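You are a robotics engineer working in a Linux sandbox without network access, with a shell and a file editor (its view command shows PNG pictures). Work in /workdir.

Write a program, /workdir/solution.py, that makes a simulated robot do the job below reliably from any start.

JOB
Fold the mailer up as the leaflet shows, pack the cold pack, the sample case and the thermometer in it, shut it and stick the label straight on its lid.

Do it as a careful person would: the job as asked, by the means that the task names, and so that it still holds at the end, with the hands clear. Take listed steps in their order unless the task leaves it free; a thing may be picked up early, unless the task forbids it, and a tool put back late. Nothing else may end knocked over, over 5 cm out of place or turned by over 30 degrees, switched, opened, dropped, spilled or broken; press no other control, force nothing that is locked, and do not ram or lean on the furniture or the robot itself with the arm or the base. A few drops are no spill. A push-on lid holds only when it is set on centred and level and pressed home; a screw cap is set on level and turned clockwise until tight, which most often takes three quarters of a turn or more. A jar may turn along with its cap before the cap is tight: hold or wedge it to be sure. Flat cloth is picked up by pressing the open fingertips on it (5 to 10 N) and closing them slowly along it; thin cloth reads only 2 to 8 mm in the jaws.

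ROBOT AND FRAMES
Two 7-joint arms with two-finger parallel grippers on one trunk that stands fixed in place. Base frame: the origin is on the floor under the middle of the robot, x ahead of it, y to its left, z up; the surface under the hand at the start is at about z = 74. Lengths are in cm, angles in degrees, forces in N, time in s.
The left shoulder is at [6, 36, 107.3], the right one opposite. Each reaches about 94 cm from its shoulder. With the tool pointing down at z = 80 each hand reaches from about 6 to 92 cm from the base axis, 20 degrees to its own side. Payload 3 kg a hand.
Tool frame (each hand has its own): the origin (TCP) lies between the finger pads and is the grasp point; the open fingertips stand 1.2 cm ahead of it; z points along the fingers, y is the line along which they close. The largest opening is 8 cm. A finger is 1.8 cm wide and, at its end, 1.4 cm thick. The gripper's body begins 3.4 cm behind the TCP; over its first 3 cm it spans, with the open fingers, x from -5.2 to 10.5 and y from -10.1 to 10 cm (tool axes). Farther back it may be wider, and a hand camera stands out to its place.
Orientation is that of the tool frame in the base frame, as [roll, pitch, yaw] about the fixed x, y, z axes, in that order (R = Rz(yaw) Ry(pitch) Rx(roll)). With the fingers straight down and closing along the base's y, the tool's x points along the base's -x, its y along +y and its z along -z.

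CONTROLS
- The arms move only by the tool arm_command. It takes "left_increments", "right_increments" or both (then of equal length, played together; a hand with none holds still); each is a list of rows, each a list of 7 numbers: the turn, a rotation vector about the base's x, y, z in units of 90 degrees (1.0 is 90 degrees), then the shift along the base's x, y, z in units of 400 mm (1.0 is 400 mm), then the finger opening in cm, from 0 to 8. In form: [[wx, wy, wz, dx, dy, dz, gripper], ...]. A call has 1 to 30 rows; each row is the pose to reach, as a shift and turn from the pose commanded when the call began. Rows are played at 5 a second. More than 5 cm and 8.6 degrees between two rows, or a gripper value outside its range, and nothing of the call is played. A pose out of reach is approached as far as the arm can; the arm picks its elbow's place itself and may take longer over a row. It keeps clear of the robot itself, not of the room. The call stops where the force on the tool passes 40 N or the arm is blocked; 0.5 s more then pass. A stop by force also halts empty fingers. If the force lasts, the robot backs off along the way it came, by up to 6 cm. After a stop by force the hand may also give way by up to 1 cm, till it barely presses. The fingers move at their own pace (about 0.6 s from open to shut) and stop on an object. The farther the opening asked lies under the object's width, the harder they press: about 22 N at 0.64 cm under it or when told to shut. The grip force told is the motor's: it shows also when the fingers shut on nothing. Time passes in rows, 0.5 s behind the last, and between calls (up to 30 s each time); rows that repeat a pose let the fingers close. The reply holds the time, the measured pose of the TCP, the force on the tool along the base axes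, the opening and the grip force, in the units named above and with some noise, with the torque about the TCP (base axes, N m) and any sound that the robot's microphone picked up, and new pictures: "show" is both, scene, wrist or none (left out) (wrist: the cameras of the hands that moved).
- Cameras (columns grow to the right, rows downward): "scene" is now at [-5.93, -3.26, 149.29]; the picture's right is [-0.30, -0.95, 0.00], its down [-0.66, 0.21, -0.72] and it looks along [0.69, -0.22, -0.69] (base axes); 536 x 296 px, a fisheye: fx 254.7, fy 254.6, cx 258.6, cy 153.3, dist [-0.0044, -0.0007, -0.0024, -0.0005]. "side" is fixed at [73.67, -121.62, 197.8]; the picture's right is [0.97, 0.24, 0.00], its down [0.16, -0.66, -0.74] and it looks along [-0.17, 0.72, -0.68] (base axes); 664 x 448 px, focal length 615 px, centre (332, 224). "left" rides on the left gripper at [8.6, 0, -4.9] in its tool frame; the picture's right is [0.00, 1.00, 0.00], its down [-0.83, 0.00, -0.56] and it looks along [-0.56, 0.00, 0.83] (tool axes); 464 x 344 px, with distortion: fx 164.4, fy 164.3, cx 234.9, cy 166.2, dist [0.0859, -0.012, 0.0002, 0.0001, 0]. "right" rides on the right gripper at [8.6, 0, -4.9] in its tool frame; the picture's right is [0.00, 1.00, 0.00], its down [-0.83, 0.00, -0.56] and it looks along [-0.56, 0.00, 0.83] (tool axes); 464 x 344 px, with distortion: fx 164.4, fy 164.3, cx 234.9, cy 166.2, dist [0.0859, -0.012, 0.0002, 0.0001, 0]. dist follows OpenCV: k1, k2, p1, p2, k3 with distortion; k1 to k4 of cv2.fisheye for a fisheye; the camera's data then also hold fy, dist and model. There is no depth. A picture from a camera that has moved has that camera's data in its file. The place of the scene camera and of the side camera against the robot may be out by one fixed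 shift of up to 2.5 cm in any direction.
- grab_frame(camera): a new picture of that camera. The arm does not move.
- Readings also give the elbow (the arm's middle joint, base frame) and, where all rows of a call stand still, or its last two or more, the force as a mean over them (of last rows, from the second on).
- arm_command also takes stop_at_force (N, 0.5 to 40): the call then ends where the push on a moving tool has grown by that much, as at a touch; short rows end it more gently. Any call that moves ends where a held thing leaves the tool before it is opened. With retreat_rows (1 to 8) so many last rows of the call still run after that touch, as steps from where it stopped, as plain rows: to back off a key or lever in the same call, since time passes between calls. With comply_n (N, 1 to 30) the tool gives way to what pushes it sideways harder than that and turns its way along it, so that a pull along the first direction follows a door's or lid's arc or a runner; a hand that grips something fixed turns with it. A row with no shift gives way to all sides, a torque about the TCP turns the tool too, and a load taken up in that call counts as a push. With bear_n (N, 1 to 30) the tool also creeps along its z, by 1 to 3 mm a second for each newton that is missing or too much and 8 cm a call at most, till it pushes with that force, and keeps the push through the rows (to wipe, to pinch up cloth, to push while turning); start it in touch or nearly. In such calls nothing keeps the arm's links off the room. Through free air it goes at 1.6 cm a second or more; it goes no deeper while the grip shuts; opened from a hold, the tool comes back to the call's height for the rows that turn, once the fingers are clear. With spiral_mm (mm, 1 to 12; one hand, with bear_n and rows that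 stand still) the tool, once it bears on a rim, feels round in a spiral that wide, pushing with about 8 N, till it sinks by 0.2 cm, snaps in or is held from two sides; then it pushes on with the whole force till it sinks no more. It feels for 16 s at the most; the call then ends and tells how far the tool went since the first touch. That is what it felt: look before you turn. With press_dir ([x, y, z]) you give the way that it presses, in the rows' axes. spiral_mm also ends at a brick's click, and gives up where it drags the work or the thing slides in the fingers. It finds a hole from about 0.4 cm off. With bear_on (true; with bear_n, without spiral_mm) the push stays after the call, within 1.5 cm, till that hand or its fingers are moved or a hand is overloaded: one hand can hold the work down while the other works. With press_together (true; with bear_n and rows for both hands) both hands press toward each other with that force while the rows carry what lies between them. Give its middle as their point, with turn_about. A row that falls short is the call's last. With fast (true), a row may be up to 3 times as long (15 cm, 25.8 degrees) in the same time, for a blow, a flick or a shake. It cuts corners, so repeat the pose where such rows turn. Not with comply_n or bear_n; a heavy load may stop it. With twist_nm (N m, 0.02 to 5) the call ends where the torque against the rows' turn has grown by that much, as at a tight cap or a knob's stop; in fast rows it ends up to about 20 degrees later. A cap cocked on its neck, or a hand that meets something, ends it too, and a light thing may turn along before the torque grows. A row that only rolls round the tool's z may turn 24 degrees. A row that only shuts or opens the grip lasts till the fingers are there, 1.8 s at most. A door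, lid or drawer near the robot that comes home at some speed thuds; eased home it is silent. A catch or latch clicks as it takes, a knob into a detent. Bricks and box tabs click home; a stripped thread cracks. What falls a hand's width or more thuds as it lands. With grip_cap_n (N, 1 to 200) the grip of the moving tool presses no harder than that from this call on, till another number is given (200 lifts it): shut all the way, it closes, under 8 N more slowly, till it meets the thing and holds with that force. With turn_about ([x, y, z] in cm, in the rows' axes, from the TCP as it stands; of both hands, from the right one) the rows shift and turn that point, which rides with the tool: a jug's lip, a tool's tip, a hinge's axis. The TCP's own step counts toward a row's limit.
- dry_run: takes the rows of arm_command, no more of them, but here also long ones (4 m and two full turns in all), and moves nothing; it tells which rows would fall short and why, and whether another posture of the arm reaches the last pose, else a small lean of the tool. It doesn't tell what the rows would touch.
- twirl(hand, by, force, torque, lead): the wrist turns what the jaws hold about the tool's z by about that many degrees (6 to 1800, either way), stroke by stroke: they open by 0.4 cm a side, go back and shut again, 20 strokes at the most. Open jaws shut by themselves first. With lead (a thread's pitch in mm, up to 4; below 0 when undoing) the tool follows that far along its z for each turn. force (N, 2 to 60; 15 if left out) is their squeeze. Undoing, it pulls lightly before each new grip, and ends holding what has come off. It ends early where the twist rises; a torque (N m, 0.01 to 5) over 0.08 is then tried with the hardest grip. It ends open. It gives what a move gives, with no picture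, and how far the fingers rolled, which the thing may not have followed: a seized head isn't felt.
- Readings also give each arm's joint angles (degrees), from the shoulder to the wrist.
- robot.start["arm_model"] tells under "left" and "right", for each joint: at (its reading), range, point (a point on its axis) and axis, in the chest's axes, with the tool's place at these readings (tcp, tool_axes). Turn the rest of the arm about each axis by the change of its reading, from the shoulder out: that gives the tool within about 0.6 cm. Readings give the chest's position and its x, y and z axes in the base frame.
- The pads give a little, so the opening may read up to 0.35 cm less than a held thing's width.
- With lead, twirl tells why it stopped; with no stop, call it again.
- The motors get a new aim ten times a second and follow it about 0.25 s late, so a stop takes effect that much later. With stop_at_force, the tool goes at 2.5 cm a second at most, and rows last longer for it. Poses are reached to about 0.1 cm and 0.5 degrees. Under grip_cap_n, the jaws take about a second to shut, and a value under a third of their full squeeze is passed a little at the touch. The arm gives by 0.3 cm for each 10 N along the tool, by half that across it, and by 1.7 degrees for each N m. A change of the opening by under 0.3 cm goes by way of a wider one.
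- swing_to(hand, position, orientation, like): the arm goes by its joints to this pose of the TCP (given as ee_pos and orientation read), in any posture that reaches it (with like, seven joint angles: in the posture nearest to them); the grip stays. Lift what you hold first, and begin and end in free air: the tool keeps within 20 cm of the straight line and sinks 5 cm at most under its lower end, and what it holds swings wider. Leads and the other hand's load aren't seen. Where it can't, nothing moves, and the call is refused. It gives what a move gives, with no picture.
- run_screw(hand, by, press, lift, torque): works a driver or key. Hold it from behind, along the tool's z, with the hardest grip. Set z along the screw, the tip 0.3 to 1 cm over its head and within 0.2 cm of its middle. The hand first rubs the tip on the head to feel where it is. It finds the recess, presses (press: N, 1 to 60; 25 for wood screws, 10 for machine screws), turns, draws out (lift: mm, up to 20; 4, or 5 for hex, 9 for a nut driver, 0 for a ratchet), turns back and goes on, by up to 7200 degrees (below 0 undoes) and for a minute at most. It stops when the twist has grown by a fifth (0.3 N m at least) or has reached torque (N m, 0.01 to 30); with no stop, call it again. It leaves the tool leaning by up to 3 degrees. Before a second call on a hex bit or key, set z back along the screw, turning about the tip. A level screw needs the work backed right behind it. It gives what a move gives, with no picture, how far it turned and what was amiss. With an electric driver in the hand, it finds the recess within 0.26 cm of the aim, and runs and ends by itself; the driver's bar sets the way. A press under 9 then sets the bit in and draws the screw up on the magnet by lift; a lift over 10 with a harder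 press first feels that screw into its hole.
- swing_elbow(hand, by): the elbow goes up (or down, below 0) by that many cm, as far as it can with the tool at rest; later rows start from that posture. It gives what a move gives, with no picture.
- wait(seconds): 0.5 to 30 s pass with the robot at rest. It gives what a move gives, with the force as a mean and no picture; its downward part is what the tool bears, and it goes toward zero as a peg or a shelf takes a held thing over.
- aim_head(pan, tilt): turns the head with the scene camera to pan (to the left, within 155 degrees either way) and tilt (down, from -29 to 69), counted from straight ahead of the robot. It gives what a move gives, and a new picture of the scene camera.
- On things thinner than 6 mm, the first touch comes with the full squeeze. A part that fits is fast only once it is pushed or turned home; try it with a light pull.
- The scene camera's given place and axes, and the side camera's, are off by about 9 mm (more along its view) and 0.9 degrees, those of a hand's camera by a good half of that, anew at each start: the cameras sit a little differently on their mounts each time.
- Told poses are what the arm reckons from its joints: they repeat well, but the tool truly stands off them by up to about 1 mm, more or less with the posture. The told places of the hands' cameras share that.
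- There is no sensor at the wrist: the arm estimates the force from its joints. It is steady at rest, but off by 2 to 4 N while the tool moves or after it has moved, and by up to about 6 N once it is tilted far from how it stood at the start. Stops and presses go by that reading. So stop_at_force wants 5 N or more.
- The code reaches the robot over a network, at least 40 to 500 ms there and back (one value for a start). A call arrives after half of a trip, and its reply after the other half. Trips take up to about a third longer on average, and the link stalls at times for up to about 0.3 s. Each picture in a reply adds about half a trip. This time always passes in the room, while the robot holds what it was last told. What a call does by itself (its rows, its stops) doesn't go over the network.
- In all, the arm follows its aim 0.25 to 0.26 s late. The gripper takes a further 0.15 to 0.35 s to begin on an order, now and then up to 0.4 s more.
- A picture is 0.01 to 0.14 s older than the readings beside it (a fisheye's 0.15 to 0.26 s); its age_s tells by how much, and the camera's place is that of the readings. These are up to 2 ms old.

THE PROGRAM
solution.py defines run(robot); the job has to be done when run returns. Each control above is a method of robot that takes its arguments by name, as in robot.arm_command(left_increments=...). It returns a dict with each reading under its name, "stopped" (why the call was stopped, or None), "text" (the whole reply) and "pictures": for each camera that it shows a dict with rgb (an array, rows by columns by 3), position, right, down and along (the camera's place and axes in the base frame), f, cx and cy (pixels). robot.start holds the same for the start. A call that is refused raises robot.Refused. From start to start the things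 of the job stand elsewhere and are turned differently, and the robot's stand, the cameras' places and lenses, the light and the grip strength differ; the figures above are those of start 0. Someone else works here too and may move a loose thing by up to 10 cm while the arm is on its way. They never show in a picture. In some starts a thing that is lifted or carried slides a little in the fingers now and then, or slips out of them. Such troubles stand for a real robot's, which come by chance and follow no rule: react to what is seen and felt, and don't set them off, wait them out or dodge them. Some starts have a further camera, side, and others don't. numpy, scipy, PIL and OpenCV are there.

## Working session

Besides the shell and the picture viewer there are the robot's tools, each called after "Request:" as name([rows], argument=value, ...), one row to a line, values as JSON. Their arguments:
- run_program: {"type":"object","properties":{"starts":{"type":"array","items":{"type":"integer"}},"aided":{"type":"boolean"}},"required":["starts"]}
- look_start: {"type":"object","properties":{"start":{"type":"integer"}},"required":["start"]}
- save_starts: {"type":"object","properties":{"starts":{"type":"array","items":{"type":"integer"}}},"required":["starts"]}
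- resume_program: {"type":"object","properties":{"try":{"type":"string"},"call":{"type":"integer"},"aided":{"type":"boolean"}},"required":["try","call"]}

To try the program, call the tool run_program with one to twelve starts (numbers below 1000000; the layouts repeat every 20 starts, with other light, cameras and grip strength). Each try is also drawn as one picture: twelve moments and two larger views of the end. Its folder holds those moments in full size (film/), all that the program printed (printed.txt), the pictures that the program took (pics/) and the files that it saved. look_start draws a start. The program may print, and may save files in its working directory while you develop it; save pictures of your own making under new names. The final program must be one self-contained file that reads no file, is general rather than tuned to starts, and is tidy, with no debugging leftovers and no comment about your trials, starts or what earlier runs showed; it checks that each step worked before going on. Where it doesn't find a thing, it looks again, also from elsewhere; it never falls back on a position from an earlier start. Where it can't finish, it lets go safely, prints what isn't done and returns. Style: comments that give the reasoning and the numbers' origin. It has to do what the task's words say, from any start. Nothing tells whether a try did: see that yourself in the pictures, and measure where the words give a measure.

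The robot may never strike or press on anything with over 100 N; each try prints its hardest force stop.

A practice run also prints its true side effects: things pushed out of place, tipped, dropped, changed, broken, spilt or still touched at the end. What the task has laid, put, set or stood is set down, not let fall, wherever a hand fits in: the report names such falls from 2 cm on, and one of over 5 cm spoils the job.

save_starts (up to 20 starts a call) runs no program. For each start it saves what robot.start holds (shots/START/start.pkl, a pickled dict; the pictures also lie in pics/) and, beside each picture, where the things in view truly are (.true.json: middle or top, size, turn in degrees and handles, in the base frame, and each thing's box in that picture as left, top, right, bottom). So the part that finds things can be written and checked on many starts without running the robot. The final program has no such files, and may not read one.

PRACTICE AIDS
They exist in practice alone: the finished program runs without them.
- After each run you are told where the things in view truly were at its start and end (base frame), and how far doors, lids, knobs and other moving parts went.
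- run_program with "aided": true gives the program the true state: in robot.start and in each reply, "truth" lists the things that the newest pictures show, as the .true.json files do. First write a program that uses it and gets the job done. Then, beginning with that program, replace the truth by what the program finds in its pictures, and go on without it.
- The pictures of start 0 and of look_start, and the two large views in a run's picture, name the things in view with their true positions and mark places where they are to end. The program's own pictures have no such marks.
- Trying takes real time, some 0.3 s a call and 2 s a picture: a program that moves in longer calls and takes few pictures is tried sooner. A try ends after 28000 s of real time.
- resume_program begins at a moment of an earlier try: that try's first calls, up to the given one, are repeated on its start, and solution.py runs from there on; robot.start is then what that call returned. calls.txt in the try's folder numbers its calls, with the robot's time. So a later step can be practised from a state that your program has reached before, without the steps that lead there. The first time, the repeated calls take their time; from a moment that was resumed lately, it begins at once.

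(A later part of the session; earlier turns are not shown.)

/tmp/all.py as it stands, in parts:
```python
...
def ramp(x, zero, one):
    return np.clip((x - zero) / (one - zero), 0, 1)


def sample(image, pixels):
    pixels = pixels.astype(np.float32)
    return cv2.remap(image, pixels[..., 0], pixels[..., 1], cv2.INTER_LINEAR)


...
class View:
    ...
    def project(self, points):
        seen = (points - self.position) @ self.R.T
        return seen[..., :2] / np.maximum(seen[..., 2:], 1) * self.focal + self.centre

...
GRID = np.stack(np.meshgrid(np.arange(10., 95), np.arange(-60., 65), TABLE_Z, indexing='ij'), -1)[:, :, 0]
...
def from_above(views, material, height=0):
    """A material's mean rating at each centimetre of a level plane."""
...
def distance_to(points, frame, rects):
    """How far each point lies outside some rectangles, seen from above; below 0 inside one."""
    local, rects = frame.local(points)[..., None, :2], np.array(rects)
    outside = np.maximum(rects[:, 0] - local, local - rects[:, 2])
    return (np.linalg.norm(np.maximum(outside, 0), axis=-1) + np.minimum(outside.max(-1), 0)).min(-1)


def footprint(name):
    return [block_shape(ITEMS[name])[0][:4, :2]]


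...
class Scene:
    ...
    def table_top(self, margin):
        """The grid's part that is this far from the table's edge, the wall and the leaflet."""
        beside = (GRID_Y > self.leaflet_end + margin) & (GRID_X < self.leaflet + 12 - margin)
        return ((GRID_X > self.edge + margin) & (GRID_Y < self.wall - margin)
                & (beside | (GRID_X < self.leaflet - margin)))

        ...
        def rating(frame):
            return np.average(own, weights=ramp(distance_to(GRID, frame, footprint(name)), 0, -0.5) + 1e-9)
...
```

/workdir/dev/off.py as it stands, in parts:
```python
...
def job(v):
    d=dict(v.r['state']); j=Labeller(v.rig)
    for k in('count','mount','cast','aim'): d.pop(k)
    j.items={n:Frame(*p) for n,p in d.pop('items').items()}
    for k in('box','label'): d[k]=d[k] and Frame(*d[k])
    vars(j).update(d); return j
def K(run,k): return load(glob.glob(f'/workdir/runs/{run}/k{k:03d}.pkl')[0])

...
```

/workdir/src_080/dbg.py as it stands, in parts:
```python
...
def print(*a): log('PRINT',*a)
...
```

```bash
cd /workdir && cat src/p2_vision.py; cat dev/sum.sh dev/lg.sh dev/tr.sh dev/mk.py dev/b.sh; cat src/dbg.py; ls runs | tail -14
```

```text
# -------------------------------------------------------------------------------------- seeing

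CAMERA_AT = np.array([8.6, 0, -4.9])        # a hand camera in tool axes, from the task's text
CAMERA_ALONG = np.array([-0.56, 0, 0.83])


def ramp(x, zero, one):
    return np.clip((x - zero) / (one - zero), 0, 1)


def sample(image, pixels):
    pixels = pixels.astype(np.float32)
    return cv2.remap(image, pixels[..., 0], pixels[..., 1], cv2.INTER_LINEAR)


def fill(size, parts):
    """The mask that convex parts cover, each given by the pixels of its corners."""
    mask = np.zeros(size, np.uint8)
    for corners in parts:
        cv2.fillConvexPoly(mask, cv2.convexHull((corners * 8).astype(np.int32)), 1, shift=3)
    return mask


class View:
    """One hand-camera picture, undistorted, with the robot's own parts masked."""

    def __init__(self, picture, hand, rig):
        self.hand = hand
        self.focal = np.array([picture['f'], picture.get('fy', picture['f'])])
        self.centre = np.array([picture['cx'], picture['cy']])
        self.told = (np.array([picture[k] for k in ('right', 'down', 'along')]),
                     np.array(picture['position'], float))
        self.set_mount(rig.mount[hand])
        matrix = np.vstack([np.c_[np.diag(self.focal), self.centre], Z])
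        rgb = cv2.undistort(np.asarray(picture['rgb'], np.float32), matrix,
                            np.array(picture.get('dist', [0] * 5), float))
        self.rgb = cv2.GaussianBlur(rgb, (0, 0), 0.9)
        self.size = rgb.shape[:2]
        hidden = fill(self.size, self.pixels([p for p in rig.shape() if self.depth(p).min() > 1]))
        hidden |= rgb.max(2) == 0
        hidden[[0, -1]] = hidden[:, [0, -1]] = 1
        self.clear = 1 - cv2.dilate(hidden, np.ones((11, 11))).astype(np.float32)
        self.set_cast(rig.cast[hand])

    def set_mount(self, mount):
        """Corrects the told camera by a shift and a turn in its own axes."""
        R, position = self.told
        self.R = Rotation.from_rotvec(mount[3:], degrees=True).as_matrix() @ R
        self.position = position + mount[:3] @ R

    def tints(self):
        """log(red / green), log(green / blue) and log(green); the 6 calms the noise of the dark."""
        r, g, b = np.log(self.rgb + 6).transpose(2, 0, 1)
        return np.dstack([r - g, g - b, g])

    def set_cast(self, cast):
        """Rates each pixel (0 to 1) for each material, by its tints against the table top's.

        Measured that way, whatever the light and camera: card (0.33, 0.15), white paper
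        (0.17, -0.15 to 0), the cold pack (-0.33, -0.47) and the sample case (0.72, 0.7).
        """
        red, warm, light = (self.tints() - cast).astype(np.float32).transpose(2, 0, 1)
        orange = ramp(red, 0.48, 0.58) * ramp(warm, 0.2, 0.35)
        card = ramp(red, 0.1, 0.24) * ramp(red + 0.5 * warm, 0.14, 0.27) * (1 - orange)
        blue = ramp(red, -0.08, -0.2) * ramp(warm, -0.15, -0.3)
        grey = ramp(red, 0.05, 0.12) * ramp(warm, 0.12, 0.05) * (1 - card)
        dark = ramp(light, -0.7, -1.0) * (1 - card) * (1 - orange) * (1 - blue)
        burnt = ramp(self.rgb.min(2), 232, 244) * ramp(light, 0.1, 0.2)   # overexposed white has no tint
        table = ramp(red, 0.12, 0.05) * (1 - blue) * (1 - dark) * (1 - burnt)
        # The items are printed on and shiny, so their outlines are told by what they are not.
        item = cv2.morphologyEx(1 - table, cv2.MORPH_CLOSE, np.ones((3, 3)))
        item *= 1 - cv2.dilate(cv2.erode(card, np.ones((7, 7))), np.ones((11, 11)))
        plain = item * (1 - blue) * (1 - orange)
        self.rating = {'card': card, 'table': table, 'item': item, 'cold pack': blue + 0.4 * plain - orange,
                       'sample case': orange + 0.4 * plain - blue, 'feeder': ramp(light, -0.3, -0.6),
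                       'thermometer': plain * ramp(light, 0.4, -0.3) - blue - orange,
                       'paper': np.maximum(grey * ramp(light, -0.35, -0.05), burnt)}
        self.votes = {name: ((2 * rating - 1) * self.clear)[::2, ::2] for name, rating in self.rating.items()}

    def depth(self, points):
        return (points - self.position) @ self.R[2]

    def project(self, points):
        seen = (points - self.position) @ self.R.T
        return seen[..., :2] / np.maximum(seen[..., 2:], 1) * self.focal + self.centre

    def pixels(self, shape, frame=None):
        points = np.concatenate(shape)
        pixels = self.project(points if frame is None else frame.point(points))
        ends = list(itertools.accumulate(map(len, shape)))
        return [pixels[a:b] for a, b in zip([0] + ends, ends)]

    def cover(self, material, shape, frame):
        """How many more of the pixels that a shape would cover show the material than do not."""
        votes = self.votes[material]
        return votes[fill(votes.shape, [p / 2 for p in self.pixels(shape, frame)]) > 0].sum()

    def outline(self, parts):
        """Points along the parts' joint outline: (corner, next corner, share of the way), normals."""
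        corners = np.concatenate(parts)
        spots, first = [], 0
        for part in parts:
            hull = first + cv2.convexHull(part.astype(np.float32), returnPoints=False).ravel()
            first += len(part)
            for a, b in zip(hull, np.roll(hull, -1)):
                count = min(int(np.linalg.norm(corners[b] - corners[a]) / 3), 300)
                spots += [(a, b, (k + 0.5) / count) for k in range(count)]
        spots = np.reshape(spots, (-1, 3))
        along = corners[spots[:, 1].astype(int)] - corners[spots[:, 0].astype(int)]
        normals = along[:, ::-1] * [1, -1] / np.linalg.norm(along, axis=1, keepdims=True)
        if len(spots):
            across = on_outline(corners, spots)[:, None] + normals[:, None] * np.c_[[-3, 2, 4]]
            keep = ((sample(fill(self.size, parts), across[:, 1:]).max(1) == 0)
                    & (sample(self.clear, across).min(1) > 0.9))
            spots, normals = spots[keep], normals[keep]
        return spots, normals

    def edges(self, points, normals, material, reach):
        """How far along each normal the material really ends (pixels), and where it does so."""
        steps = np.arange(-reach - 3, reach + 3.1, 0.5)
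        across = points[:, None] + normals[:, None] * steps[:, None]
        rating, rgb = sample(self.rating[material], across), sample(self.rgb, across)
        drop = rating[:, :-12] - rating[:, 12:]
        if material == 'item':   # a shadow or the wall beside it rates the same, but has another colour
            contrast = np.linalg.norm(np.log((rgb[:, :-12] + 6) / (rgb[:, 12:] + 6)), axis=2)
            drop = np.maximum(drop, 0.6 * rating[:, :-12] * ramp(contrast, 0.1, 0.4))
        drop = drop * sample(self.clear, across)[:, 6:-6]
        slope = np.linalg.norm(rgb[:, 7:-5] - rgb[:, 5:-7], axis=2)
        steps = steps[6:-6]
        score = np.maximum(drop, 0) ** 2 * slope
        best = np.argmax(np.sqrt(score) * (1 - 0.5 * (steps / reach) ** 2), 1)
        weight = score ** 2 * (np.abs(steps - steps[best, None]) <= 1.5) + 1e-9
        return weight @ steps / weight.sum(1), drop[np.arange(len(best)), best] > 0.4


def on_outline(corners, spots):
    a, b = corners[spots[:, 0].astype(int)], corners[spots[:, 1].astype(int)]
    return a + spots[:, 2:] * (b - a)


def fit_outline(views, material, draw, guess, spread, reaches=(9, 6, 4, 3)):
    """Adjusts numbers till the outlines that draw() makes of them lie on the pictures' edges.

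    spread tells how far each number may be off its guess. Returns the numbers, and the share of
    the outline that lies on an edge, to two thirds of the last reach (pixels).
    """
    values = guess = np.array(guess, float)
    share = 0
    for reach in reaches:
        matches, total = [], 0
        for k, (view, parts) in enumerate(zip(views, draw(values))):
            spots, normals = view.outline(parts)
            total += len(spots)
            if len(spots):
                points = on_outline(np.concatenate(parts), spots)
                offset, found = view.edges(points, normals, material, reach)
                matches.append((k, spots[found], normals[found],
                                ((points * normals).sum(1) + offset)[found]))
        if sum(len(match[1]) for match in matches) < 8:
            return guess, 0

        def misses(values):
            corners = [np.concatenate(parts) for parts in draw(values)]
            return np.concatenate([(on_outline(corners[k], spots) * normals).sum(1) - edge
                                   for k, spots, normals, edge in matches])

        def cost(values):   # Cauchy's loss on the edges, since some of them are false ones
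            miss, scale = misses(values), reach / 3
            return np.r_[np.sign(miss) * scale * np.sqrt(np.log1p((miss / scale) ** 2)),
                         2 * (values - guess) / spread]
        values = least_squares(cost, values, x_scale=spread, max_nfev=12).x
        share = np.sum(np.abs(misses(values)) < reach * 2 / 3) / total
    return values, share


def search(view, material, shape, places, z=TABLE_Z, step=2.0):
    """The (x, y, yaw) at which a shape covers most of its material, starting from some places."""
    def score(place):
        return view.cover(material, shape, Frame(*place, z))

    def climb(place):
        for size in (step, step / 2, step / 4):
            for _ in range(10):
                best = max((place + np.multiply(move, size) for move in
                            itertools.product((0, -1, 1), (0, -1, 1), (0, -4, 4))), key=score)
                if np.array_equal(best, place):
                    break
                place = best
        return place
    return max(map(climb, sorted(map(np.array, places), key=score)[-3:]), key=score)


def around(place, reach, step, turns):
    shifts = np.arange(-reach, reach + 0.01, step)
    return [place + np.array(move) for move in itertools.product(shifts, shifts, turns)]

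#!/bin/bash
# failures of the newest call, briefly
cd /workdir; n=${R:-$(ls runs | tail -1 | cut -d_ -f1)}; for d in runs/${n}_*; do echo "## $d: $(grep '^==' $d/log.txt | tail -1)"; grep -vE '^  k|^  table|^==|click, click|^PRINT Could|^  fit|^  inspect' $d/log.txt | sed -E 's/ (move|together|travel|f|call|_answer):[0-9]+//g; s/\(the readings are from after the stop\)//; s/; the commanded pose is now the measured one//' | cut -c1-${W:-190} | head -${H:-10}; done; date +%T
#!/bin/bash
# lg.sh [grep -v pattern]: logs of the newest call
cd /workdir; n=$(ls runs | tail -1 | cut -d_ -f1); for d in runs/${n}_*; do echo "## $d"; grep -vE "${1:-^$}" $d/log.txt | cut -c1-${W:-210}; done; date +%T
#!/bin/bash
# tr.sh start from to [q]: trace lines of newest call's run for that start
cd /workdir; d=$(ls -d runs/*_start$1* | tail -1); awk -v a=$2 -v b=$3 '$1>=a && $1<=b' $d/trace.txt | sed -E 's/[a-z_]+:([0-9]+) /@\1 /g' | { if [ -z "$4" ]; then sed -E 's/ q[-0-9,]+//g'; else cat; fi; }
#!/usr/bin/env python3
"""mk.py [last_step] [state file]: dev build"""
import os,sys,glob,base64,re
last=int(sys.argv[1]) if len(sys.argv)>1 else 99; res=None; first=0
if len(sys.argv)>2:
    f=sorted(glob.glob(sys.argv[2]))[0]; res=base64.b64encode(open(f,'rb').read()).decode(); first,call=map(int,re.search(r'state(\d+)_(\d+)',f).groups()); print('resume',f,'call',call)
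src=''.join(open(f).read() for f in sorted(glob.glob('/workdir/src/p[0-9]*.py'))+['/workdir/src/am.py','/workdir/src/dbg.py']+['/workdir/src/x.py']*bool(os.environ.get('X')))
open('/workdir/solution.py','w').write(src+f'TRIES={os.environ.get("T",1)}; FIRST={first}; LAST_STEP={last}; RESUME={res!r}\n')
compile(src,'s','exec')
#!/bin/bash
cd /workdir/src; cat "$@" > ../solution.py


# ---- development only ----
import pickle, traceback, builtins, time, base64
def log(*a):
    with open('log.txt','a') as f: f.write(' '.join(map(str,a))+'\n')
def print(*a): log('PRINT',*a)
def fm(a,n=1): return ','.join(f'{x:.{n}f}' for x in np.ravel(a))
TRUTH={}; NEW={}; COUNT=[0,0]; JOB=[]
def short(n): return ''.join(w[0] for w in n.split()).upper()
def tname(n):
    w=n.split()[-1]
    return 'mailer '+{'front':'front wall','back':'back wall','tuck':'tuck flap'}.get(n, n.replace('outer','outer wall').replace('inner','inner wall').replace('top','wall top').replace('wing','lid wing'))
class Spy:
    def __init__(s,r):
        s.r=r; s.start=dict(r.start); s.Refused=r.Refused; s.note(r.start)
        s.start.setdefault('arm_model',AM)
    def note(s,r):
        if r.get('truth'):
            NEW.clear(); NEW.update({t['name']:t for t in r['truth']}); TRUTH.update(NEW)
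    def __getattr__(s,n):
        def f(**k):
            COUNT[1]+=1
            r=getattr(s.r,n)(**k); s.note(r)
            if n!='grab_frame':
                with open('moves.pkl','ab') as f: pickle.dump((n,k,{a:b for a,b in r.items() if a not in('pictures','truth')}),f)
                extra=[l for l in r['text'].split('\n') if not l.startswith(('clock','left_','right_','chest','head pan','left joints allow','right joints allow','stops so far','hardest press')) and 'as was asked' not in l]
                fr=[f for f in traceback.extract_stack() if f.name in vars(Packer) or f.name in vars(Labeller) or f.name in vars(Folder) or f.name in vars(Scene)]
                at=' '.join(f'{f.name}:{f.lineno}' for f in fr[-2:])
                if extra: log('   TEXT',COUNT[1],at,' | '.join(extra)[:170])
                if r['left_elbow'][1]>41.5: log('   ELBOW',COUNT[1],at,fm(r['left_elbow'],0))
                F=[np.linalg.norm(r[h+'_contact_force']) for h in HANDS]
                with open('trace.txt','a') as f: f.write(f"{COUNT[1]} {at} "+' '.join(f"{h[0]}:{fm(r[h+'_ee_pos'],2)} f{fm(r[h+'_contact_force'],0)} o{r[h+'_opening']} q{fm(np.array(r[h+'_joint angles'])[2:],0)}" for h in HANDS)+'\n')
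            return r
        return f
_init=Rig.__init__
Rig.__init__=lambda s,r:_init(s,Spy(r))
def state(j): return {**{k:(v.place().tolist()+[v.origin[2]] if isinstance(v,Frame) else v) for k,v in vars(j).items() if k not in('rig','items','picked_at')},'items':{n:f.place() for n,f in j.items.items()},'mount':j.rig.mount,'cast':j.rig.cast,'aim':{h:tuple(p) for h,p in j.rig.aim.items()},'count':list(COUNT)}
_sinit=Folder.__init__
def sinit(s,rig):
    _sinit(s,rig); JOB.append(s)
    if RESUME:
        d=pickle.loads(base64.b64decode(RESUME)); COUNT[:]=d.pop('count')
        rig.mount,rig.cast=d.pop('mount'),d.pop('cast'); rig.aim={h:Pose(*p) for h,p in d.pop('aim').items()}
        s.items={n:Frame(*p) for n,p in d.pop('items').items()}; s.box=Frame(*d.pop('box')); s.label=Frame(*d.pop('label')); vars(s).update(d)
Folder.__init__=sinit
_look=Rig.look
def look(s,hand):
    NEW.clear(); v=_look(s,hand); COUNT[0]+=1
    r=dict(s.reading); r.update(truth=list(NEW.values()),mount=s.mount,cast=s.cast,hand=hand,state=state(JOB[0]),pictures={hand:r['pictures'][hand]})
    pickle.dump(r,open(f'k{COUNT[0]:03d}.pkl','wb'))
    return v
Rig.look=look
def err(F,n,period=360):
    if n not in NEW: return fm(F.place())
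    t=NEW[n]; return fm(F.place(),0)+' err '+fm([*(F.origin[:2]-t['centre'][:2]),wrap(F.yaw-t['yaw'],period)])
_fit=Scene.fit_box; SH=[0]
def fit(s,*a):
    r=_fit(s,*a); SH[0]=max(SH[0],r[1]); return r
Scene.fit_box=fit
_see=Scene.see_box; LAST={}
def see(s,view,*unsure):
    SH[0]=0; ok=_see(s,view,*unsure); out=[]
    for n,a in s.folds.items():
        t=NEW.get(tname(n),{}).get('now')
        if n in unsure or (t is not None and (abs(t-LAST.get(n,0))>4)): out.append(f'{short(n)}={a:.0f}'+('' if t is None else f'/{t:.0f}')); LAST[n]=t or 0
    log(f'  k{COUNT[0]}{view.hand[0]} {SH[0]:.2f}',err(s.box,'mailer'),*out); return ok
Scene.see_box=see
_fb=fit_block
def fit_block(view,m,*a):
    F,sh=_fb(view,m,*a); log(f'  k{COUNT[0]} {m} {sh:.2f}',err(F,'label' if m=='paper' else [n for n in ITEMS if ITEMS[n]==a[0]][0],180)); return F,sh
_ins=Labeller.inspect
def ins(s,h):
    r=_ins(s,h); log('  inspect',fm(r),NEW.get('label',{}).get('centre'),NEW.get('label',{}).get('yaw'),'hold',fm(s.hold)); return r
Labeller.inspect=ins
_fo=fit_outline
def fit_outline(v,m,*a):
    r=_fo(v,m,*a)
    if len(r[0])==4: log('  fit',fm(r[0]),round(r[1],2))
    return r
_steps=steps
def steps(job):
    def wrapped(i,name,step):
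        def f(*a):
            log(f'== {i} {name} call {COUNT[1]} t={job.rig.reading["clock"]:.0f}')
            if i: pickle.dump(state(job),open(f'state{i}_{COUNT[1]}.pkl','wb'))
            try: step(*a)
            except Exception as e:
                log('FAIL',repr(e)[:200],*[f'{f.name}:{f.lineno}' for f in traceback.extract_tb(e.__traceback__)[1:]])
                for c in ('side','scene','left','right'):
                    try: cv2.imwrite(f'fail{COUNT[1]}_{c}.png',job.rig.robot.grab_frame(camera=c)['pictures'][c]['rgb'][:,:,::-1])
                    except Exception: pass
                log('  truth',*[f"{short(n)[1:]}={t['now']:.0f}" for n,t in sorted(TRUTH.items()) if abs(t.get('now',0))>2],TRUTH.get('mailer',{}).get('centre'),TRUTH.get('mailer',{}).get('yaw'))
                raise
            if not i: log('  table',job.edge,job.leaflet,job.wall,job.leaflet_end,'label',fm(job.label.place()),'mount',fm(job.rig.mount['left']),fm(job.rig.mount['right']))
        return f
    return [(n,wrapped(i,n,s),*a) for i,(n,s,*a) in enumerate(_steps(job))][FIRST:LAST_STEP+1]
def peek(tag,cams=('side','scene'),pat=''):
    r=JOB[0].rig.robot; seen={}
    for c in cams:
        try: cv2.imwrite(f'peek{COUNT[1]}_{c}.png',r.grab_frame(camera=c)['pictures'][c]['rgb'][:,:,::-1]); seen.update(NEW)
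        except Exception: pass
    log('  peek',COUNT[1],tag,*[f"{short(n)[1:]}={t['now']:.1f}" for n,t in sorted(seen.items()) if abs(t.get('now',0))>2 and pat in n],seen.get('mailer',{}).get('centre'))
080_start48
080_start51
081_start14
081_start44
081_start46
081_start47
081_start49
081_start50
081_start52
081_start53
081_start56
081_start57
081_start58
081_start59
```

```bash
cd /workdir && cut -c1-200 runs/081_start53/log.txt | head -70; ls runs/081_start53 | head -50
```

```text
== 0 find the things call 0 t=0
  k9 item 1.00 42,35,-9 err -0.2,-0.2,-0.7
  k9 item 1.00 42,35,-7 err -0.2,-0.1,0.6
  k9 item 1.00 42,35,-6 err -0.1,-0.1,2.3
  k9 item 0.88 30,25,-22 err -0.2,-0.1,-3.0
  k9 item 0.86 30,25,-22 err -0.2,-0.1,-3.0
  k9 item 0.49 28,24,32 err -1.9,-1.2,51.4
  k9 item 0.96 52,39,-131 err -0.3,-0.2,2.0
  k9 item 1.00 52,39,44 err -0.2,-0.2,-3.0
  k9 item 1.00 52,39,45 err -0.2,-0.2,-1.8
  k10 paper 0.97 48,-39,83 err 0.1,-0.0,-0.1
  table 25.5 74.5 53.5 22.0 label 47.7,-39.2,262.9 mount -0.7,0.0,0.7,-0.1,0.5,0.1 0.4,-0.4,-1.0,-0.1,-0.3,0.1
== 1 make room for the blank call 32 t=49
  k11 item 0.45 33,27,-102 err 3.2,2.1,-83.2
  k11 item 0.74 30,25,-21 err 0.1,-0.0,-2.3
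  k11 item 0.42 33,27,74 err 3.1,1.7,-86.6
  k11 item 0.75 30,25,-21 err 0.1,-0.1,-2.2
  k12 item 0.96 30,25,-20 err -0.2,-0.1,-1.4
  k12 item 0.96 30,25,-20 err -0.1,-0.1,-1.2
  k12 item 0.46 28,25,41 err -2.3,-0.5,59.8
  k12 item 0.96 30,25,-20 err -0.1,-0.1,-1.2
  k13 item 0.24 31,28,-102 err 0.5,2.7,-83.4
  k13 item 0.73 30,25,-22 err 0.1,0.0,-2.6
  k13 item 0.40 33,27,71 err 3.0,1.5,89.8
  k13 item 0.73 30,25,-22 err -0.0,-0.0,-3.1
  k14 item 0.98 30,25,-20 err -0.1,-0.1,-1.5
  k14 item 0.96 30,25,-20 err -0.1,-0.1,-1.3
  k14 item 0.40 28,25,38 err -2.2,-0.6,57.2
  k14 item 0.96 30,25,-20 err -0.1,-0.1,-1.3
  k15 item 0.28 31,28,-107 err 0.4,2.7,-87.8
  k15 item 0.73 30,25,-21 err 0.1,0.0,-2.3
  k15 item 0.27 31,28,73 err 0.3,2.4,-87.9
  k15 item 0.75 30,25,-19 err -0.2,0.0,-0.1
  k16 item 0.98 30,25,-20 err -0.1,-0.1,-1.5
  k16 item 0.96 30,25,-20 err -0.1,-0.1,-1.1
  k16 item 0.46 28,25,48 err -2.4,-0.5,66.6
  k16 item 0.96 30,25,-20 err -0.1,-0.1,-1.1
  k17 item 0.27 31,28,-106 err 0.5,2.7,-87.5
  k17 item 0.73 30,25,-20 err 0.0,-0.0,-1.1
  k17 item 0.28 31,28,73 err 0.3,2.3,-88.3
  k17 item 0.77 30,25,-19 err -0.2,0.0,-0.2
  k18 item 0.98 30,25,-21 err -0.2,-0.1,-1.5
  k18 item 0.96 30,25,-20 err -0.2,-0.1,-1.4
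  k18 item 0.50 28,25,45 err -2.4,-0.4,63.9
  k18 item 0.96 30,25,-20 err -0.1,-0.1,-1.2
  k19 item 0.27 31,28,-105 err 0.5,2.7,-86.2
  k19 item 0.75 30,25,-22 err 0.1,-0.0,-2.7
  k19 item 0.24 31,28,74 err 0.4,2.4,-87.2
  k19 item 0.72 30,25,-19 err -0.2,0.0,-0.1
  k20 item 0.96 30,25,-20 err -0.1,-0.1,-1.3
  k20 item 0.96 30,25,-20 err -0.1,-0.1,-1.1
  k20 item 0.46 28,25,46 err -2.5,-0.5,65.2
  k20 item 0.96 30,25,-20 err -0.1,-0.1,-1.1
  k21 item 0.24 31,28,-106 err 0.5,2.7,-86.9
  k21 item 0.65 30,25,-21 err 0.2,0.2,-1.8
  k21 item 0.38 33,27,76 err 3.0,1.7,-85.4
  k21 item 0.71 30,25,-19 err -0.2,0.0,-0.0
  k22 item 0.96 30,25,-20 err -0.2,-0.1,-1.2
  k22 item 0.96 30,25,-20 err -0.2,-0.1,-0.9
  k22 item 0.50 28,25,52 err -2.6,-0.5,71.3
  k22 item 0.96 30,25,-20 err -0.2,-0.1,-0.9
FAIL Failed('the hand does not get at the sample case') make_way:1641 pick:1605
  truth [43.9, 5.8, 74.1] -85.0
PRINT Could not make room for the blank: the hand does not get at the sample case.
== 1 make room for the blank call 76 t=155
  k23 item 0.31 31,28,-104 err 0.4,2.6,-84.9
  k23 item 0.30 33,26,10 err 3.2,0.3,28.8
  k23 item 0.29 31,28,75 err 0.3,2.4,-86.4
  k23 item 0.69 30,25,-19 err -0.2,0.0,-0.3
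  k24 item 0.96 30,25,-20 err -0.1,-0.1,-1.4
calls.txt
fail112_side.png
fail113_scene.png
fail114_left.png
fail115_right.png
fail156_side.png
fail157_scene.png
fail158_left.png
fail159_right.png
fail68_side.png
fail69_scene.png
fail70_left.png
fail71_right.png
film
film.png
k001.pkl
k002.pkl
k003.pkl
k004.pkl
k005.pkl
k006.pkl
k007.pkl
k008.pkl
k009.pkl
k010.pkl
k011.pkl
k012.pkl
k013.pkl
k014.pkl
k015.pkl
k016.pkl
k017.pkl
k018.pkl
k019.pkl
k020.pkl
k021.pkl
k022.pkl
k023.pkl
k024.pkl
k025.pkl
k026.pkl
k027.pkl
k028.pkl
k029.pkl
k030.pkl
k031.pkl
k032.pkl
k033.pkl
k034.pkl
k035.pkl
```

```bash
cd /workdir && cat dev/off.py dev/items.py dev/ed.py; cat > dev/v.py <<'E'
from off import *
ims=[]
for k in (11,12):
    v=K('081_start53',k); j=job(v)
    ims+= [v.rgb.astype(np.uint8), (np.dstack([np.clip(v.rating['sample case'],0,1)*255,v.rating['item']*120,v.clear*100])).astype(np.uint8)]
    name='sample case'
    own=from_above([v],name,1.5); fr=j.items[name]
    w=ramp(distance_to(GRID, fr, footprint(name)), 0, -0.5) + 1e-9
    print(np.average(own,weights=w), np.average(own*j.table_top(0.5),weights=w), np.average(sample(v.clear,v.project(GRID+1.5*Z)),weights=w))
import cv2
cv2.imwrite('../pics/m.png',np.vstack([np.hstack(ims[:2]),np.hstack(ims[2:])])[:,:,::-1])
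E
cd dev && python3 v.py
```

```text
"""offline helpers"""
import sys,pickle,glob,os,time; os.environ['OMP_NUM_THREADS']=os.environ['OPENBLAS_NUM_THREADS']='1'
SRC=''.join(open(f).read() for f in sorted(glob.glob('/workdir/src/p[0-9]*.py'))); open('/tmp/all.py','w').write(SRC); exec(compile(SRC,'/tmp/all.py','exec'))
exec(open('/workdir/src/am.py').read())
def fm(a,n=1): return ','.join(f'{x:.{n}f}' for x in np.ravel(a))
class Dummy: pass
def load(path,mount=None,cast=None):
    r=pickle.load(open(path,'rb')); d=Dummy(); r.setdefault('arm_model',AM); d.start=r; g=Rig(d)
    g.mount=mount or r.get('mount',g.mount); g.cast=cast or r.get('cast',g.cast)
    v=View(r['pictures'][r['hand']],r['hand'],g); v.T={t['name']:t for t in r['truth']}; v.rig=g; v.r=r
    return v
def tf(v,n='mailer',z=74): t=v.T[n]; return Frame(*t['centre'][:2],t['yaw'],z)
def show(v,parts=(),k=1,mat=None):
    im=np.clip(v.rgb*(125/v.rgb.mean()),0,255).astype('u1')[:,:,::-1] if mat is None else np.dstack([v.rating[m]*255 for m in mat]).astype('u1')
    im=cv2.resize((im*(.5+.5*v.clear[...,None])).astype('u1'),None,fx=k,fy=k,interpolation=cv2.INTER_CUBIC)
    for p in parts: cv2.polylines(im,[cv2.convexHull((((p+.5)*k-.5)*8).astype('i4'))],True,(0,255,255),1,cv2.LINE_AA,3)
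    return im
def mont(ims,c,path='/workdir/pics/m.png'):
    ims=list(ims); ims+=[ims[0]*0]*(-len(ims)%c); cv2.imwrite(path,np.vstack([np.hstack(ims[i:i+c]) for i in range(0,len(ims),c)]))
def job(v):
    d=dict(v.r['state']); j=Labeller(v.rig)
    for k in('count','mount','cast','aim'): d.pop(k)
    j.items={n:Frame(*p) for n,p in d.pop('items').items()}
    for k in('box','label'): d[k]=d[k] and Frame(*d[k])
    vars(j).update(d); return j
def K(run,k): return load(glob.glob(f'/workdir/runs/{run}/k{k:03d}.pkl')[0])

def moves(p):
    f=open(glob.glob(f'/workdir/runs/{p}/moves.pkl')[0],'rb'); out=[]
    while True:
        try: out.append(pickle.load(f))
        except EOFError: return out
from off import *
import re
N=bad=miss=0
for f in sorted(glob.glob('/workdir/runs/%s/log.txt'%sys.argv[1])):
    r=f.split('/')[-2]; L=open(f).read(); seen=set()
    for m in re.finditer(r'  k(\d+) item \S+ (\S+?),(\S+?),\S+ err (\S+?),(\S+?),',L):
        k=int(m[1]); v=K(r,k); j=job(v); p=np.array([float(m[2])-float(m[4]),float(m[3])-float(m[5])])
        n=min((n for n in ITEMS if n in v.T),key=lambda n:np.linalg.norm(v.T[n]['centre'][:2]-p))
        if j.edge is None:
            j.edge,j.leaflet,j.wall,j.leaflet_end=map(float,re.search(r'table (\S+) (\S+) (\S+) (\S+)',L).groups()); j.items={o:tf(v,o) for o in list(ITEMS)[:list(ITEMS).index(n)] if o in v.T}
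        near=v.position[2]<100
        ok=j.spot_item(n,v,distance_to(GRID,j.items[n],footprint(n))<5) if near else j.spot_item(n,v); N+=1
        if not ok: miss+=1; print(r,k,n,'near'*int(near),'miss'); continue
        t=tf(v,n); e=[*t.local(j.items[n].origin)[:2],wrap(j.items[n].yaw-t.yaw,180)]
        if max(abs(np.array(e))/[.6,.7,7])>1: bad+=1; print(r,k,n,'near'*int(near),fm(e))
print(N,'miss',miss,'bad',bad)
"""ed.rep(file, old, new) / ed.cut(file, start, end, new) with checks"""
import glob
def path(n): return glob.glob(f'/workdir/src/{n}*.py')[0]
def rep(n,a,b):
    s=open(path(n)).read(); assert s.count(a)==1,(n,s.count(a),a[:60]); open(path(n),'w').write(s.replace(a,b))
def cut(n,a,z,b):
    s=open(path(n)).read(); assert s.count(a)==1,(n,s.count(a),a[:60]); i=s.index(a); j=s.index(z,i+1) if z else len(s); open(path(n),'w').write(s[:i]+b+s[j:])
0.21929768552295562 0.2192976775510278 0.9999997887283024
0.6680178074202859 0.6680177961481251 0.999999864476302
```

View /workdir/pics/m.png

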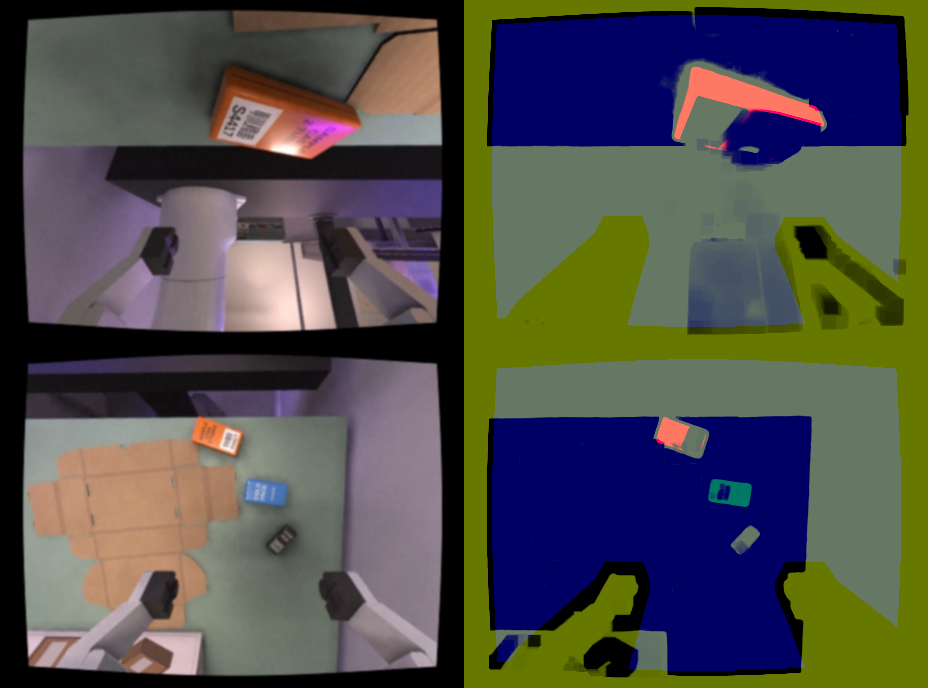

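```bash
cd /workdir && sed -n '/^== 8/,$p' runs/081_start52/log.txt | cut -c1-220 | head -50; grep -c "" runs/081_start52/trace.txt; grep -h "left the tool" runs/08[01]_*/log.txt | awk '{print $3,$4}' | sed -E 's/:[0-9]+//g' | sort | uniq -c
```

```text
== 8 raise the right flap call 313 t=566
  k34r 0.97 46,7,-90 err -0.0,-0.1,-0.2
  k35r 0.95 46,7,-91 err 0.0,-0.1,-0.6 RO=44
== 9 lock the right side call 323 t=588
  k36r 0.96 46,7,-91 err 0.0,-0.1,-0.6
   TEXT 331 lock_right_side:1510 roll_flap:1415 stopped (right hand): the held thing left the tool; the commanded pose is now the measured one
  k37r 1.00 46,7,-90 err 0.0,-0.3,-0.1 B=86/86 RFE=91/89 RO=52 RI=30
FAIL Failed('the arm stopped: stopped (right hand): the held thing left the tool; the commanded pose is now the measured one') lock_right_side:1510 roll_flap:1415 roll:1408 move:653 together:626 easy_rows:615 go_by_joint
  truth BW=86 FW=87 LBE=90 LFE=90 LIW=99 LOW=90 LWT=80 RBE=89 RFE=89 RIW=21 ROW=51 RWT=57 [46.1, 7.2, 74.2] -90.0
PRINT Could not lock the right side: the arm stopped: stopped (right hand): the held thing left the tool; the commanded pose is now the measured one.
== 9 lock the right side call 361 t=652
  k38r 1.00 46,7,-90 err 0.0,-0.3,-0.4
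  k39r 1.00 46,7,-90 err 0.0,-0.3,-0.3
  k40r 1.00 46,7,-91 err 0.1,-0.4,-0.8
   TEXT 375 lock_right_side:1510 roll_flap:1415 stopped in row 5 (right hand): the force on the tool passed its limit at 45 N (the readings are from after the stop); the commanded pose is now the measured one
   TEXT 386 lock_right_side:1510 roll_flap:1421 stopped in row 3 (right hand): the force on the tool passed its limit at 48 N (the readings are from after the stop); the commanded pose is now the measured one
FAIL Failed('the arm stopped: stopped in row 3 (right hand): the force on the tool passed its limit at 48 N (the readings are from after the stop); the commanded pose is now the measured one') lock_right_side:1510 roll_f
  truth BW=86 FW=88 LBE=90 LFE=90 LIW=99 LOW=90 LWT=80 RBE=92 RFE=92 RIW=5 ROW=61 RWT=102 [46.3, 7.6, 74.1] -90.0
PRINT Could not lock the right side: the arm stopped: stopped in row 3 (right hand): the force on the tool passed its limit at 48 N (the readings are from after the stop); the commanded pose is now the measured one.
== 9 lock the right side call 402 t=714
  k41r 0.92 46,6,-90 err 0.1,-1.2,-0.3
  k42r 0.93 46,6,-90 err 0.0,-1.2,-0.2
  k43r 0.91 46,6,-91 err 0.2,-1.2,-0.8
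   TEXT 426 lock_right_side:1510 roll_flap:1415 stopped in row 6 (right hand): the force on the tool passed its limit at 49 N (the readings are from after the stop); the commanded pose is now the measured one
  k44r 0.99 46,7,-90 err -0.0,-0.4,-0.1 B=90/91 RBE=91/89 RO=49 RI=30
FAIL Failed('the arm stopped: stopped in row 6 (right hand): the force on the tool passed its limit at 49 N (the readings are from after the stop); the commanded pose is now the measured one') lock_right_side:1510 roll_f
  truth BW=91 FW=87 LBE=90 LFE=90 LIW=99 LOW=90 LWT=81 RBE=89 RFE=88 RIW=25 ROW=47 RWT=64 [46.5, 7.6, 74.2] -90.0
PRINT Could not lock the right side: the arm stopped: stopped in row 6 (right hand): the force on the tool passed its limit at 49 N (the readings are from after the stop); the commanded pose is now the measured one.
PRINT Not done: lock the right side, pack the cold pack, pack the sample case, pack the thermometer, fold the right wing, fold the tuck, fold the left wing, shut the lid, lay the label on, press the label on, take the ha
403
      2 arm stopped:
      7 lock_right_side roll_flap
      1 not lock
      1 not pack
      1 pack approach
      4 roll_flap seat_tabs
```

```bash
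cd /workdir && dev/tr.sh 52 323 345 q | cut -c1-200; dev/tr.sh 52 366 387 q | cut -c1-200; grep -h -B1 -A1 "roll_flap:14.. stopped.*left the tool" runs/08[01]_*/log.txt | cut -c1-150 | head -30; python3 dev/mont.py 2>&1 | head -3; cat dev/mont.py; ls runs/081_start52/fail*
```

```text
325 @1509 @1226 l:39.45,14.15,78.91 f0,-0,4 o0.29 q18,157,20,2,-77 r:41.13,-11.93,99.16 f-0,0,0 o8.01 q-0,156,15,31,-44
326 @1510 @1410 l:39.44,14.18,78.91 f-3,-2,8 o0.29 q17,157,20,2,-76 r:46.00,-18.09,81.34 f1,0,2 o4.0 q-6,146,71,26,-43
327 @1510 @1411 l:39.45,14.26,78.91 f-0,-0,5 o0.29 q18,157,20,2,-76 r:46.05,-3.17,82.79 f1,-4,4 o3.96 q3,135,85,26,-41
328 @1510 @1415 l:39.44,14.22,78.90 f-1,-1,8 o0.29 q18,157,20,2,-76 r:46.07,-1.73,79.54 f-0,2,4 o3.85 q-15,132,42,20,6
329 @1510 @1415 l:39.43,14.23,78.90 f-1,-2,7 o0.29 q18,157,20,2,-76 r:46.05,-1.72,79.52 f0,2,4 o3.85 q-9,133,36,18,10
330 @1510 @1415 l:39.43,14.23,78.90 f-2,-1,7 o0.29 q18,157,20,2,-76 r:46.05,-1.73,79.49 f-0,2,4 o3.85 q-5,133,32,17,13
331 @1510 @1415 l:39.43,14.33,78.91 f0,-2,2 o0.29 q18,157,20,2,-77 r:46.04,-1.81,79.44 f-1,3,1 o3.76 q1,134,25,16,18
332 @1510 @1418 l:39.40,14.39,78.92 f-0,1,2 o0.29 q18,158,20,2,-77 r:46.08,-1.91,79.45 f0,-0,4 o3.06 q1,134,25,16,18
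333 @1510 @1421 l:39.42,14.34,78.92 f-1,-3,2 o0.26 q18,158,20,2,-77 r:46.02,-1.82,79.03 f1,2,2 o4.62 q-4,133,20,18,23
334 @1510 @1421 l:39.43,14.37,78.93 f-1,-0,2 o0.29 q18,158,20,2,-77 r:46.04,-1.80,79.10 f1,-1,1 o3.19 q1,133,14,17,28
335 @1510 @1421 l:39.42,14.36,78.93 f-0,-2,1 o0.29 q18,158,20,2,-76 r:46.06,-1.80,79.10 f0,-1,4 o3.17 q4,134,10,17,31
336 @1510 @1421 l:39.40,14.37,78.93 f-2,-0,3 o0.29 q17,158,20,2,-76 r:46.00,-3.53,80.51 f-1,2,3 o3.72 q54,141,34,-1,-10
337 @1510 @1421 l:39.41,14.37,78.93 f-1,0,2 o0.29 q18,158,20,2,-76 r:45.99,-3.51,80.51 f0,2,4 o3.72 q54,140,38,-0,-13
338 @1510 @1421 l:39.41,14.36,78.93 f-1,-1,2 o0.29 q18,158,20,2,-76 r:46.01,-3.56,80.51 f1,1,2 o3.72 q53,140,45,1,-19
339 @1510 @1421 l:39.40,14.37,78.93 f-1,-1,2 o0.29 q18,158,20,2,-76 r:45.98,-4.32,80.70 f-0,2,3 o3.72 q57,140,45,0,-22
340 @1510 @1421 l:39.42,14.37,78.93 f-2,-1,1 o0.29 q18,158,20,2,-76 r:45.94,-4.31,80.68 f-0,1,3 o3.72 q56,140,50,1,-25
341 @1510 @1421 l:39.42,14.34,78.93 f-2,-1,2 o0.29 q18,158,20,2,-76 r:45.98,-4.34,80.68 f-0,0,3 o3.72 q54,138,58,3,-32
342 @1510 @1421 l:39.41,14.37,78.93 f-1,-1,2 o0.29 q18,158,20,2,-76 r:46.02,-5.14,80.58 f-1,1,4 o5.04 q57,139,59,2,-35
343 @1510 @1421 l:39.42,14.34,78.93 f-1,-1,3 o0.29 q18,158,20,2,-76 r:46.02,-5.17,80.56 f0,1,4 o5.04 q55,138,64,4,-39
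344 @1510 @1421 l:39.42,14.38,78.93 f-1,-1,1 o0.29 q18,158,20,2,-76 r:46.02,-5.13,80.55 f2,2,4 o5.02 q52,137,69,6,-42
345 @1510 @1421 l:39.42,14.36,78.94 f-1,-1,2 o0.29 q18,158,20,2,-76 r:45.98,-12.08,87.70 f1,2,2 o5.72 q57,146,68,27,-39
367 @1243 @1204 l:39.46,14.14,78.88 f-2,-1,2 o4.18 q5,154,42,8,-94 r:41.05,-11.98,99.09 f0,2,1 o8.01 q-0,156,15,31,-44
368 @1243 @1205 l:39.44,14.14,78.88 f-1,-1,1 o0.95 q5,154,42,8,-94 r:41.05,-11.98,99.09 f0,2,1 o8.01 q-0,156,15,31,-44
369 @1213 @1178 l:39.44,14.13,78.92 f-1,-1,3 o0.29 q5,154,42,7,-94 r:41.05,-11.98,99.09 f0,2,1 o8.01 q-0,156,15,31,-44
370 @1213 @1179 l:39.83,14.14,78.94 f-2,-1,2 o0.29 q4,154,41,8,-94 r:41.06,-11.99,99.09 f1,2,1 o8.01 q-0,156,15,31,-44
372 @1509 @1226 l:39.62,14.21,78.88 f-1,-2,5 o0.29 q7,155,44,4,-96 r:41.05,-11.98,99.09 f0,1,1 o8.01 q-0,156,15,31,-44
373 @1510 @1410 l:39.62,14.24,78.88 f-3,-3,6 o0.29 q6,155,44,4,-95 r:45.98,-18.17,81.30 f0,2,3 o4.0 q-6,146,71,26,-43
374 @1510 @1411 l:39.62,14.26,78.88 f-1,-2,3 o0.29 q7,155,44,4,-96 r:46.13,-3.33,83.08 f-0,-2,10 o3.98 q3,135,84,26,-40
375 @1510 @1415 l:39.64,14.45,78.88 f-0,3,3 o0.29 q7,155,45,4,-96 r:46.33,-3.10,82.91 f-1,-1,9 o4.44 q3,135,82,24,-37
376 @1510 @1418 l:39.61,14.42,78.86 f-2,4,5 o0.29 q7,155,45,4,-96 r:46.30,-2.96,82.85 f1,-2,9 o3.01 q3,135,83,24,-38
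377 @1510 @1421 l:39.60,14.41,78.86 f0,4,2 o0.29 q7,155,45,4,-96 r:46.31,-2.90,82.00 f-2,-7,23 o3.19 q-2,135,63,18,-17
378 @1510 @1421 l:39.60,14.42,78.86 f-2,6,5 o0.29 q7,155,45,4,-96 r:46.32,-2.94,81.96 f-4,-5,18 o3.21 q6,136,55,16,-11
379 @1510 @1421 l:39.60,14.42,78.86 f0,4,3 o0.29 q7,155,45,4,-96 r:46.35,-2.95,81.95 f-1,-7,17 o3.23 q12,136,52,14,-9
380 @1510 @1421 l:39.60,14.42,78.86 f-2,5,7 o0.29 q7,155,45,4,-96 r:46.36,-2.92,81.95 f-2,-7,17 o3.23 q18,137,47,13,-6
381 @1510 @1421 l:39.60,14.42,78.86 f-3,5,6 o0.29 q7,155,45,4,-96 r:46.37,-2.91,81.96 f-3,-7,17 o3.21 q22,137,43,12,-3
382 @1510 @1421 l:39.60,14.42,78.86 f-3,4,4 o0.29 q7,155,45,4,-96 r:46.37,-2.94,81.94 f-2,-6,16 o3.21 q27,138,37,10,2
383 @1510 @1421 l:39.60,14.43,78.86 f-1,3,2 o0.29 q7,155,45,4,-96 r:46.37,-2.90,81.96 f-3,-6,16 o3.21 q31,139,31,9,6
384 @1510 @1421 l:39.60,14.43,78.86 f-2,3,2 o0.29 q7,155,45,4,-96 r:46.39,-2.91,81.99 f-2,-5,17 o3.21 q34,139,24,8,11
385 @1510 @1421 l:39.60,14.43,78.86 f-4,6,5 o0.29 q7,155,45,4,-96 r:46.38,-2.92,81.99 f-1,-5,17 o3.21 q37,140,17,8,16
386 @1510 @1421 l:39.67,14.52,78.86 f-0,1,3 o0.29 q7,155,45,4,-96 r:46.51,-2.59,81.86 f1,-0,6 o3.21 q20,137,10,14,28
  k39r 0.97 47,12,-91 err -0.0,-0.1,-0.6
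   TEXT 415 lock_right_side:1483 roll_flap:1407 stopped in row 7 (right hand): the held thing left the tool; the commanded pose is now the measured on
   TEXT 427 roll_flap:1409 seat_tabs:1442 stopped in row 1 (right hand): the held thing left the tool; the commanded pose is now the measured one
--
  k36r 0.96 48,9,-91 err 0.0,0.1,-0.6
   TEXT 342 lock_right_side:1510 roll_flap:1415 stopped in row 3 (right hand): the held thing left the tool; the commanded pose is now the measured on
   TEXT 349 roll_flap:1416 seat_tabs:1453 heard: click, click
--
  k36r 0.97 48,9,-91 err 0.1,0.1,-0.7
   TEXT 344 lock_right_side:1510 roll_flap:1415 stopped in row 14 (right hand): the held thing left the tool; the commanded pose is now the measured o
   TEXT 364 roll_flap:1416 seat_tabs:1463 heard: click, click
--
  k36r 0.96 46,7,-91 err 0.0,-0.1,-0.6
   TEXT 331 lock_right_side:1510 roll_flap:1415 stopped (right hand): the held thing left the tool; the commanded pose is now the measured one
  k37r 1.00 46,7,-90 err 0.0,-0.3,-0.1 B=86/86 RFE=91/89 RO=52 RI=30
--
  k37r 0.99 50,6,-91 err 0.0,0.1,-0.9
   TEXT 324 lock_right_side:1510 roll_flap:1415 stopped in row 2 (right hand): the held thing left the tool; the commanded pose is now the measured on
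   TEXT 331 roll_flap:1416 seat_tabs:1453 heard: click, click
--
  k36r 0.95 48,11,-90 err -0.0,0.1,-0.3
   TEXT 349 lock_right_side:1510 roll_flap:1415 stopped in row 6 (right hand): the held thing left the tool; the commanded pose is now the measured on
   TEXT 362 roll_flap:1416 seat_tabs:1463 heard: click, click
--
  k37r 0.99 48,14,-91 err 0.3,-0.0,-0.9
   TEXT 330 lock_right_side:1510 roll_flap:1415 stopped in row 3 (right hand): the held thing left the tool; the commanded pose is now the measured on
   TEXT 347 roll_flap:1416 seat_tabs:1463 heard: click, click
Traceback (most recent call last):
  File "/workdir/dev/mont.py", line 11, in <module>
    mont(sys.argv[5:],sys.argv[1],int(sys.argv[2]),float(sys.argv[3]),int(sys.argv[4]))
import sys
from PIL import Image
def mont(files,out,cols=3,scale=1.0,rot=0):
    ims=[Image.open(f).convert('RGB') for f in files]
    ims=[i.rotate(rot).resize((int(i.width*scale),int(i.height*scale)),Image.LANCZOS) for i in ims]
    w=max(i.width for i in ims);h=max(i.height for i in ims)
    W=Image.new('RGB',(w*min(cols,len(ims)),h*((len(ims)+cols-1)//cols)))
    for k,i in enumerate(ims): W.paste(i,((k%cols)*w,(k//cols)*h))
    W.save(out)
if __name__=='__main__':
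    mont(sys.argv[5:],sys.argv[1],int(sys.argv[2]),float(sys.argv[3]),int(sys.argv[4]))
runs/081_start52/fail348_side.png
runs/081_start52/fail349_scene.png
runs/081_start52/fail350_left.png
runs/081_start52/fail351_right.png
runs/081_start52/fail386_side.png
runs/081_start52/fail387_scene.png
runs/081_start52/fail388_left.png
runs/081_start52/fail389_right.png
runs/081_start52/fail446_side.png
runs/081_start52/fail447_scene.png
runs/081_start52/fail448_left.png
runs/081_start52/fail449_right.png
```

```bash
cd /workdir && grep -n -E "FAIL|TEXT" runs/081_start46/log.txt runs/081_start47/log.txt runs/081_start57/log.txt | cut -c1-260; sed -n '/^== 3/,/^== 4/p' runs/081_start46/log.txt | cut -c1-200
```

```text
runs/081_start46/log.txt:25:   TEXT 130 hold_for:1247 carry:1238 stopped in row 11 (right hand): the force on the tool passed its limit at 40 N (the readings are from after the stop); the commanded pose is now the measured one
runs/081_start46/log.txt:26:FAIL Failed('the arm stopped: stopped in row 11 (right hand): the force on the tool passed its limit at 40 N (the readings are from after the stop); the commanded pose is now the measured one') fold_back_wall:1336 hold_for:1247 carr
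runs/081_start46/log.txt:47:   TEXT 294 roll_flap:1416 seat_tabs:1466 heard: click, click
runs/081_start46/log.txt:59:   TEXT 356 roll_flap:1416 seat_tabs:1449 stopped in row 4 (right hand): the held thing left the tool; the commanded pose is now the measured one
runs/081_start46/log.txt:60:   TEXT 368 roll_flap:1416 seat_tabs:1463 heard: click, click
runs/081_start47/log.txt:40:   TEXT 259 roll_flap:1416 seat_tabs:1466 heard: click, click
runs/081_start47/log.txt:52:   TEXT 342 lock_right_side:1510 roll_flap:1415 stopped in row 3 (right hand): the held thing left the tool; the commanded pose is now the measured one
runs/081_start47/log.txt:53:   TEXT 349 roll_flap:1416 seat_tabs:1453 heard: click, click
runs/081_start47/log.txt:133:   TEXT 593 press_label:1862 right hand out of reach, approached as far as the arm can: row 5 (row 5: the arm would meet the other arm; short by 2.6 cm and 0.0 degrees)
runs/081_start47/log.txt:134:FAIL OutOfReach('a pose is out of reach') press_label:1862 home:735 travel:665 move:653 together:644
runs/081_start57/log.txt:40:   TEXT 250 roll_flap:1416 seat_tabs:1466 heard: click, click
runs/081_start57/log.txt:52:   TEXT 324 roll_flap:1416 seat_tabs:1463 heard: click, click
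== 3 fold the back wall call 112 t=163
  k15l 0.99 53,-4,253 err 0.1,-0.1,-0.1
  k16l 0.98 53,-4,253 err 0.1,-0.1,-0.1
   TEXT 130 hold_for:1247 carry:1238 stopped in row 11 (right hand): the force on the tool passed its limit at 40 N (the readings are from after the stop); the commanded pose is now the measured one
FAIL Failed('the arm stopped: stopped in row 11 (right hand): the force on the tool passed its limit at 40 N (the readings are from after the stop); the commanded pose is now the measured one') fold_b
  truth FW=81 [48.0, -3.2, 74.2] -90.0
PRINT Could not fold the back wall: the arm stopped: stopped in row 11 (right hand): the force on the tool passed its limit at 40 N (the readings are from after the stop); the commanded pose is now th
== 3 fold the back wall call 143 t=209
  k17l 0.99 48,-3,-90 err -0.0,-0.1,-0.2 F=60/58
  k18l 1.00 48,-3,-90 err -0.0,-0.1,-0.2
  k19l 1.00 48,-3,-90 err -0.0,-0.1,-0.5 F=68/68
  k20l 0.99 48,-3,-91 err -0.1,-0.0,-0.5 F=81/81 B=55/55
== 4 fold the left ears call 185 t=278
```

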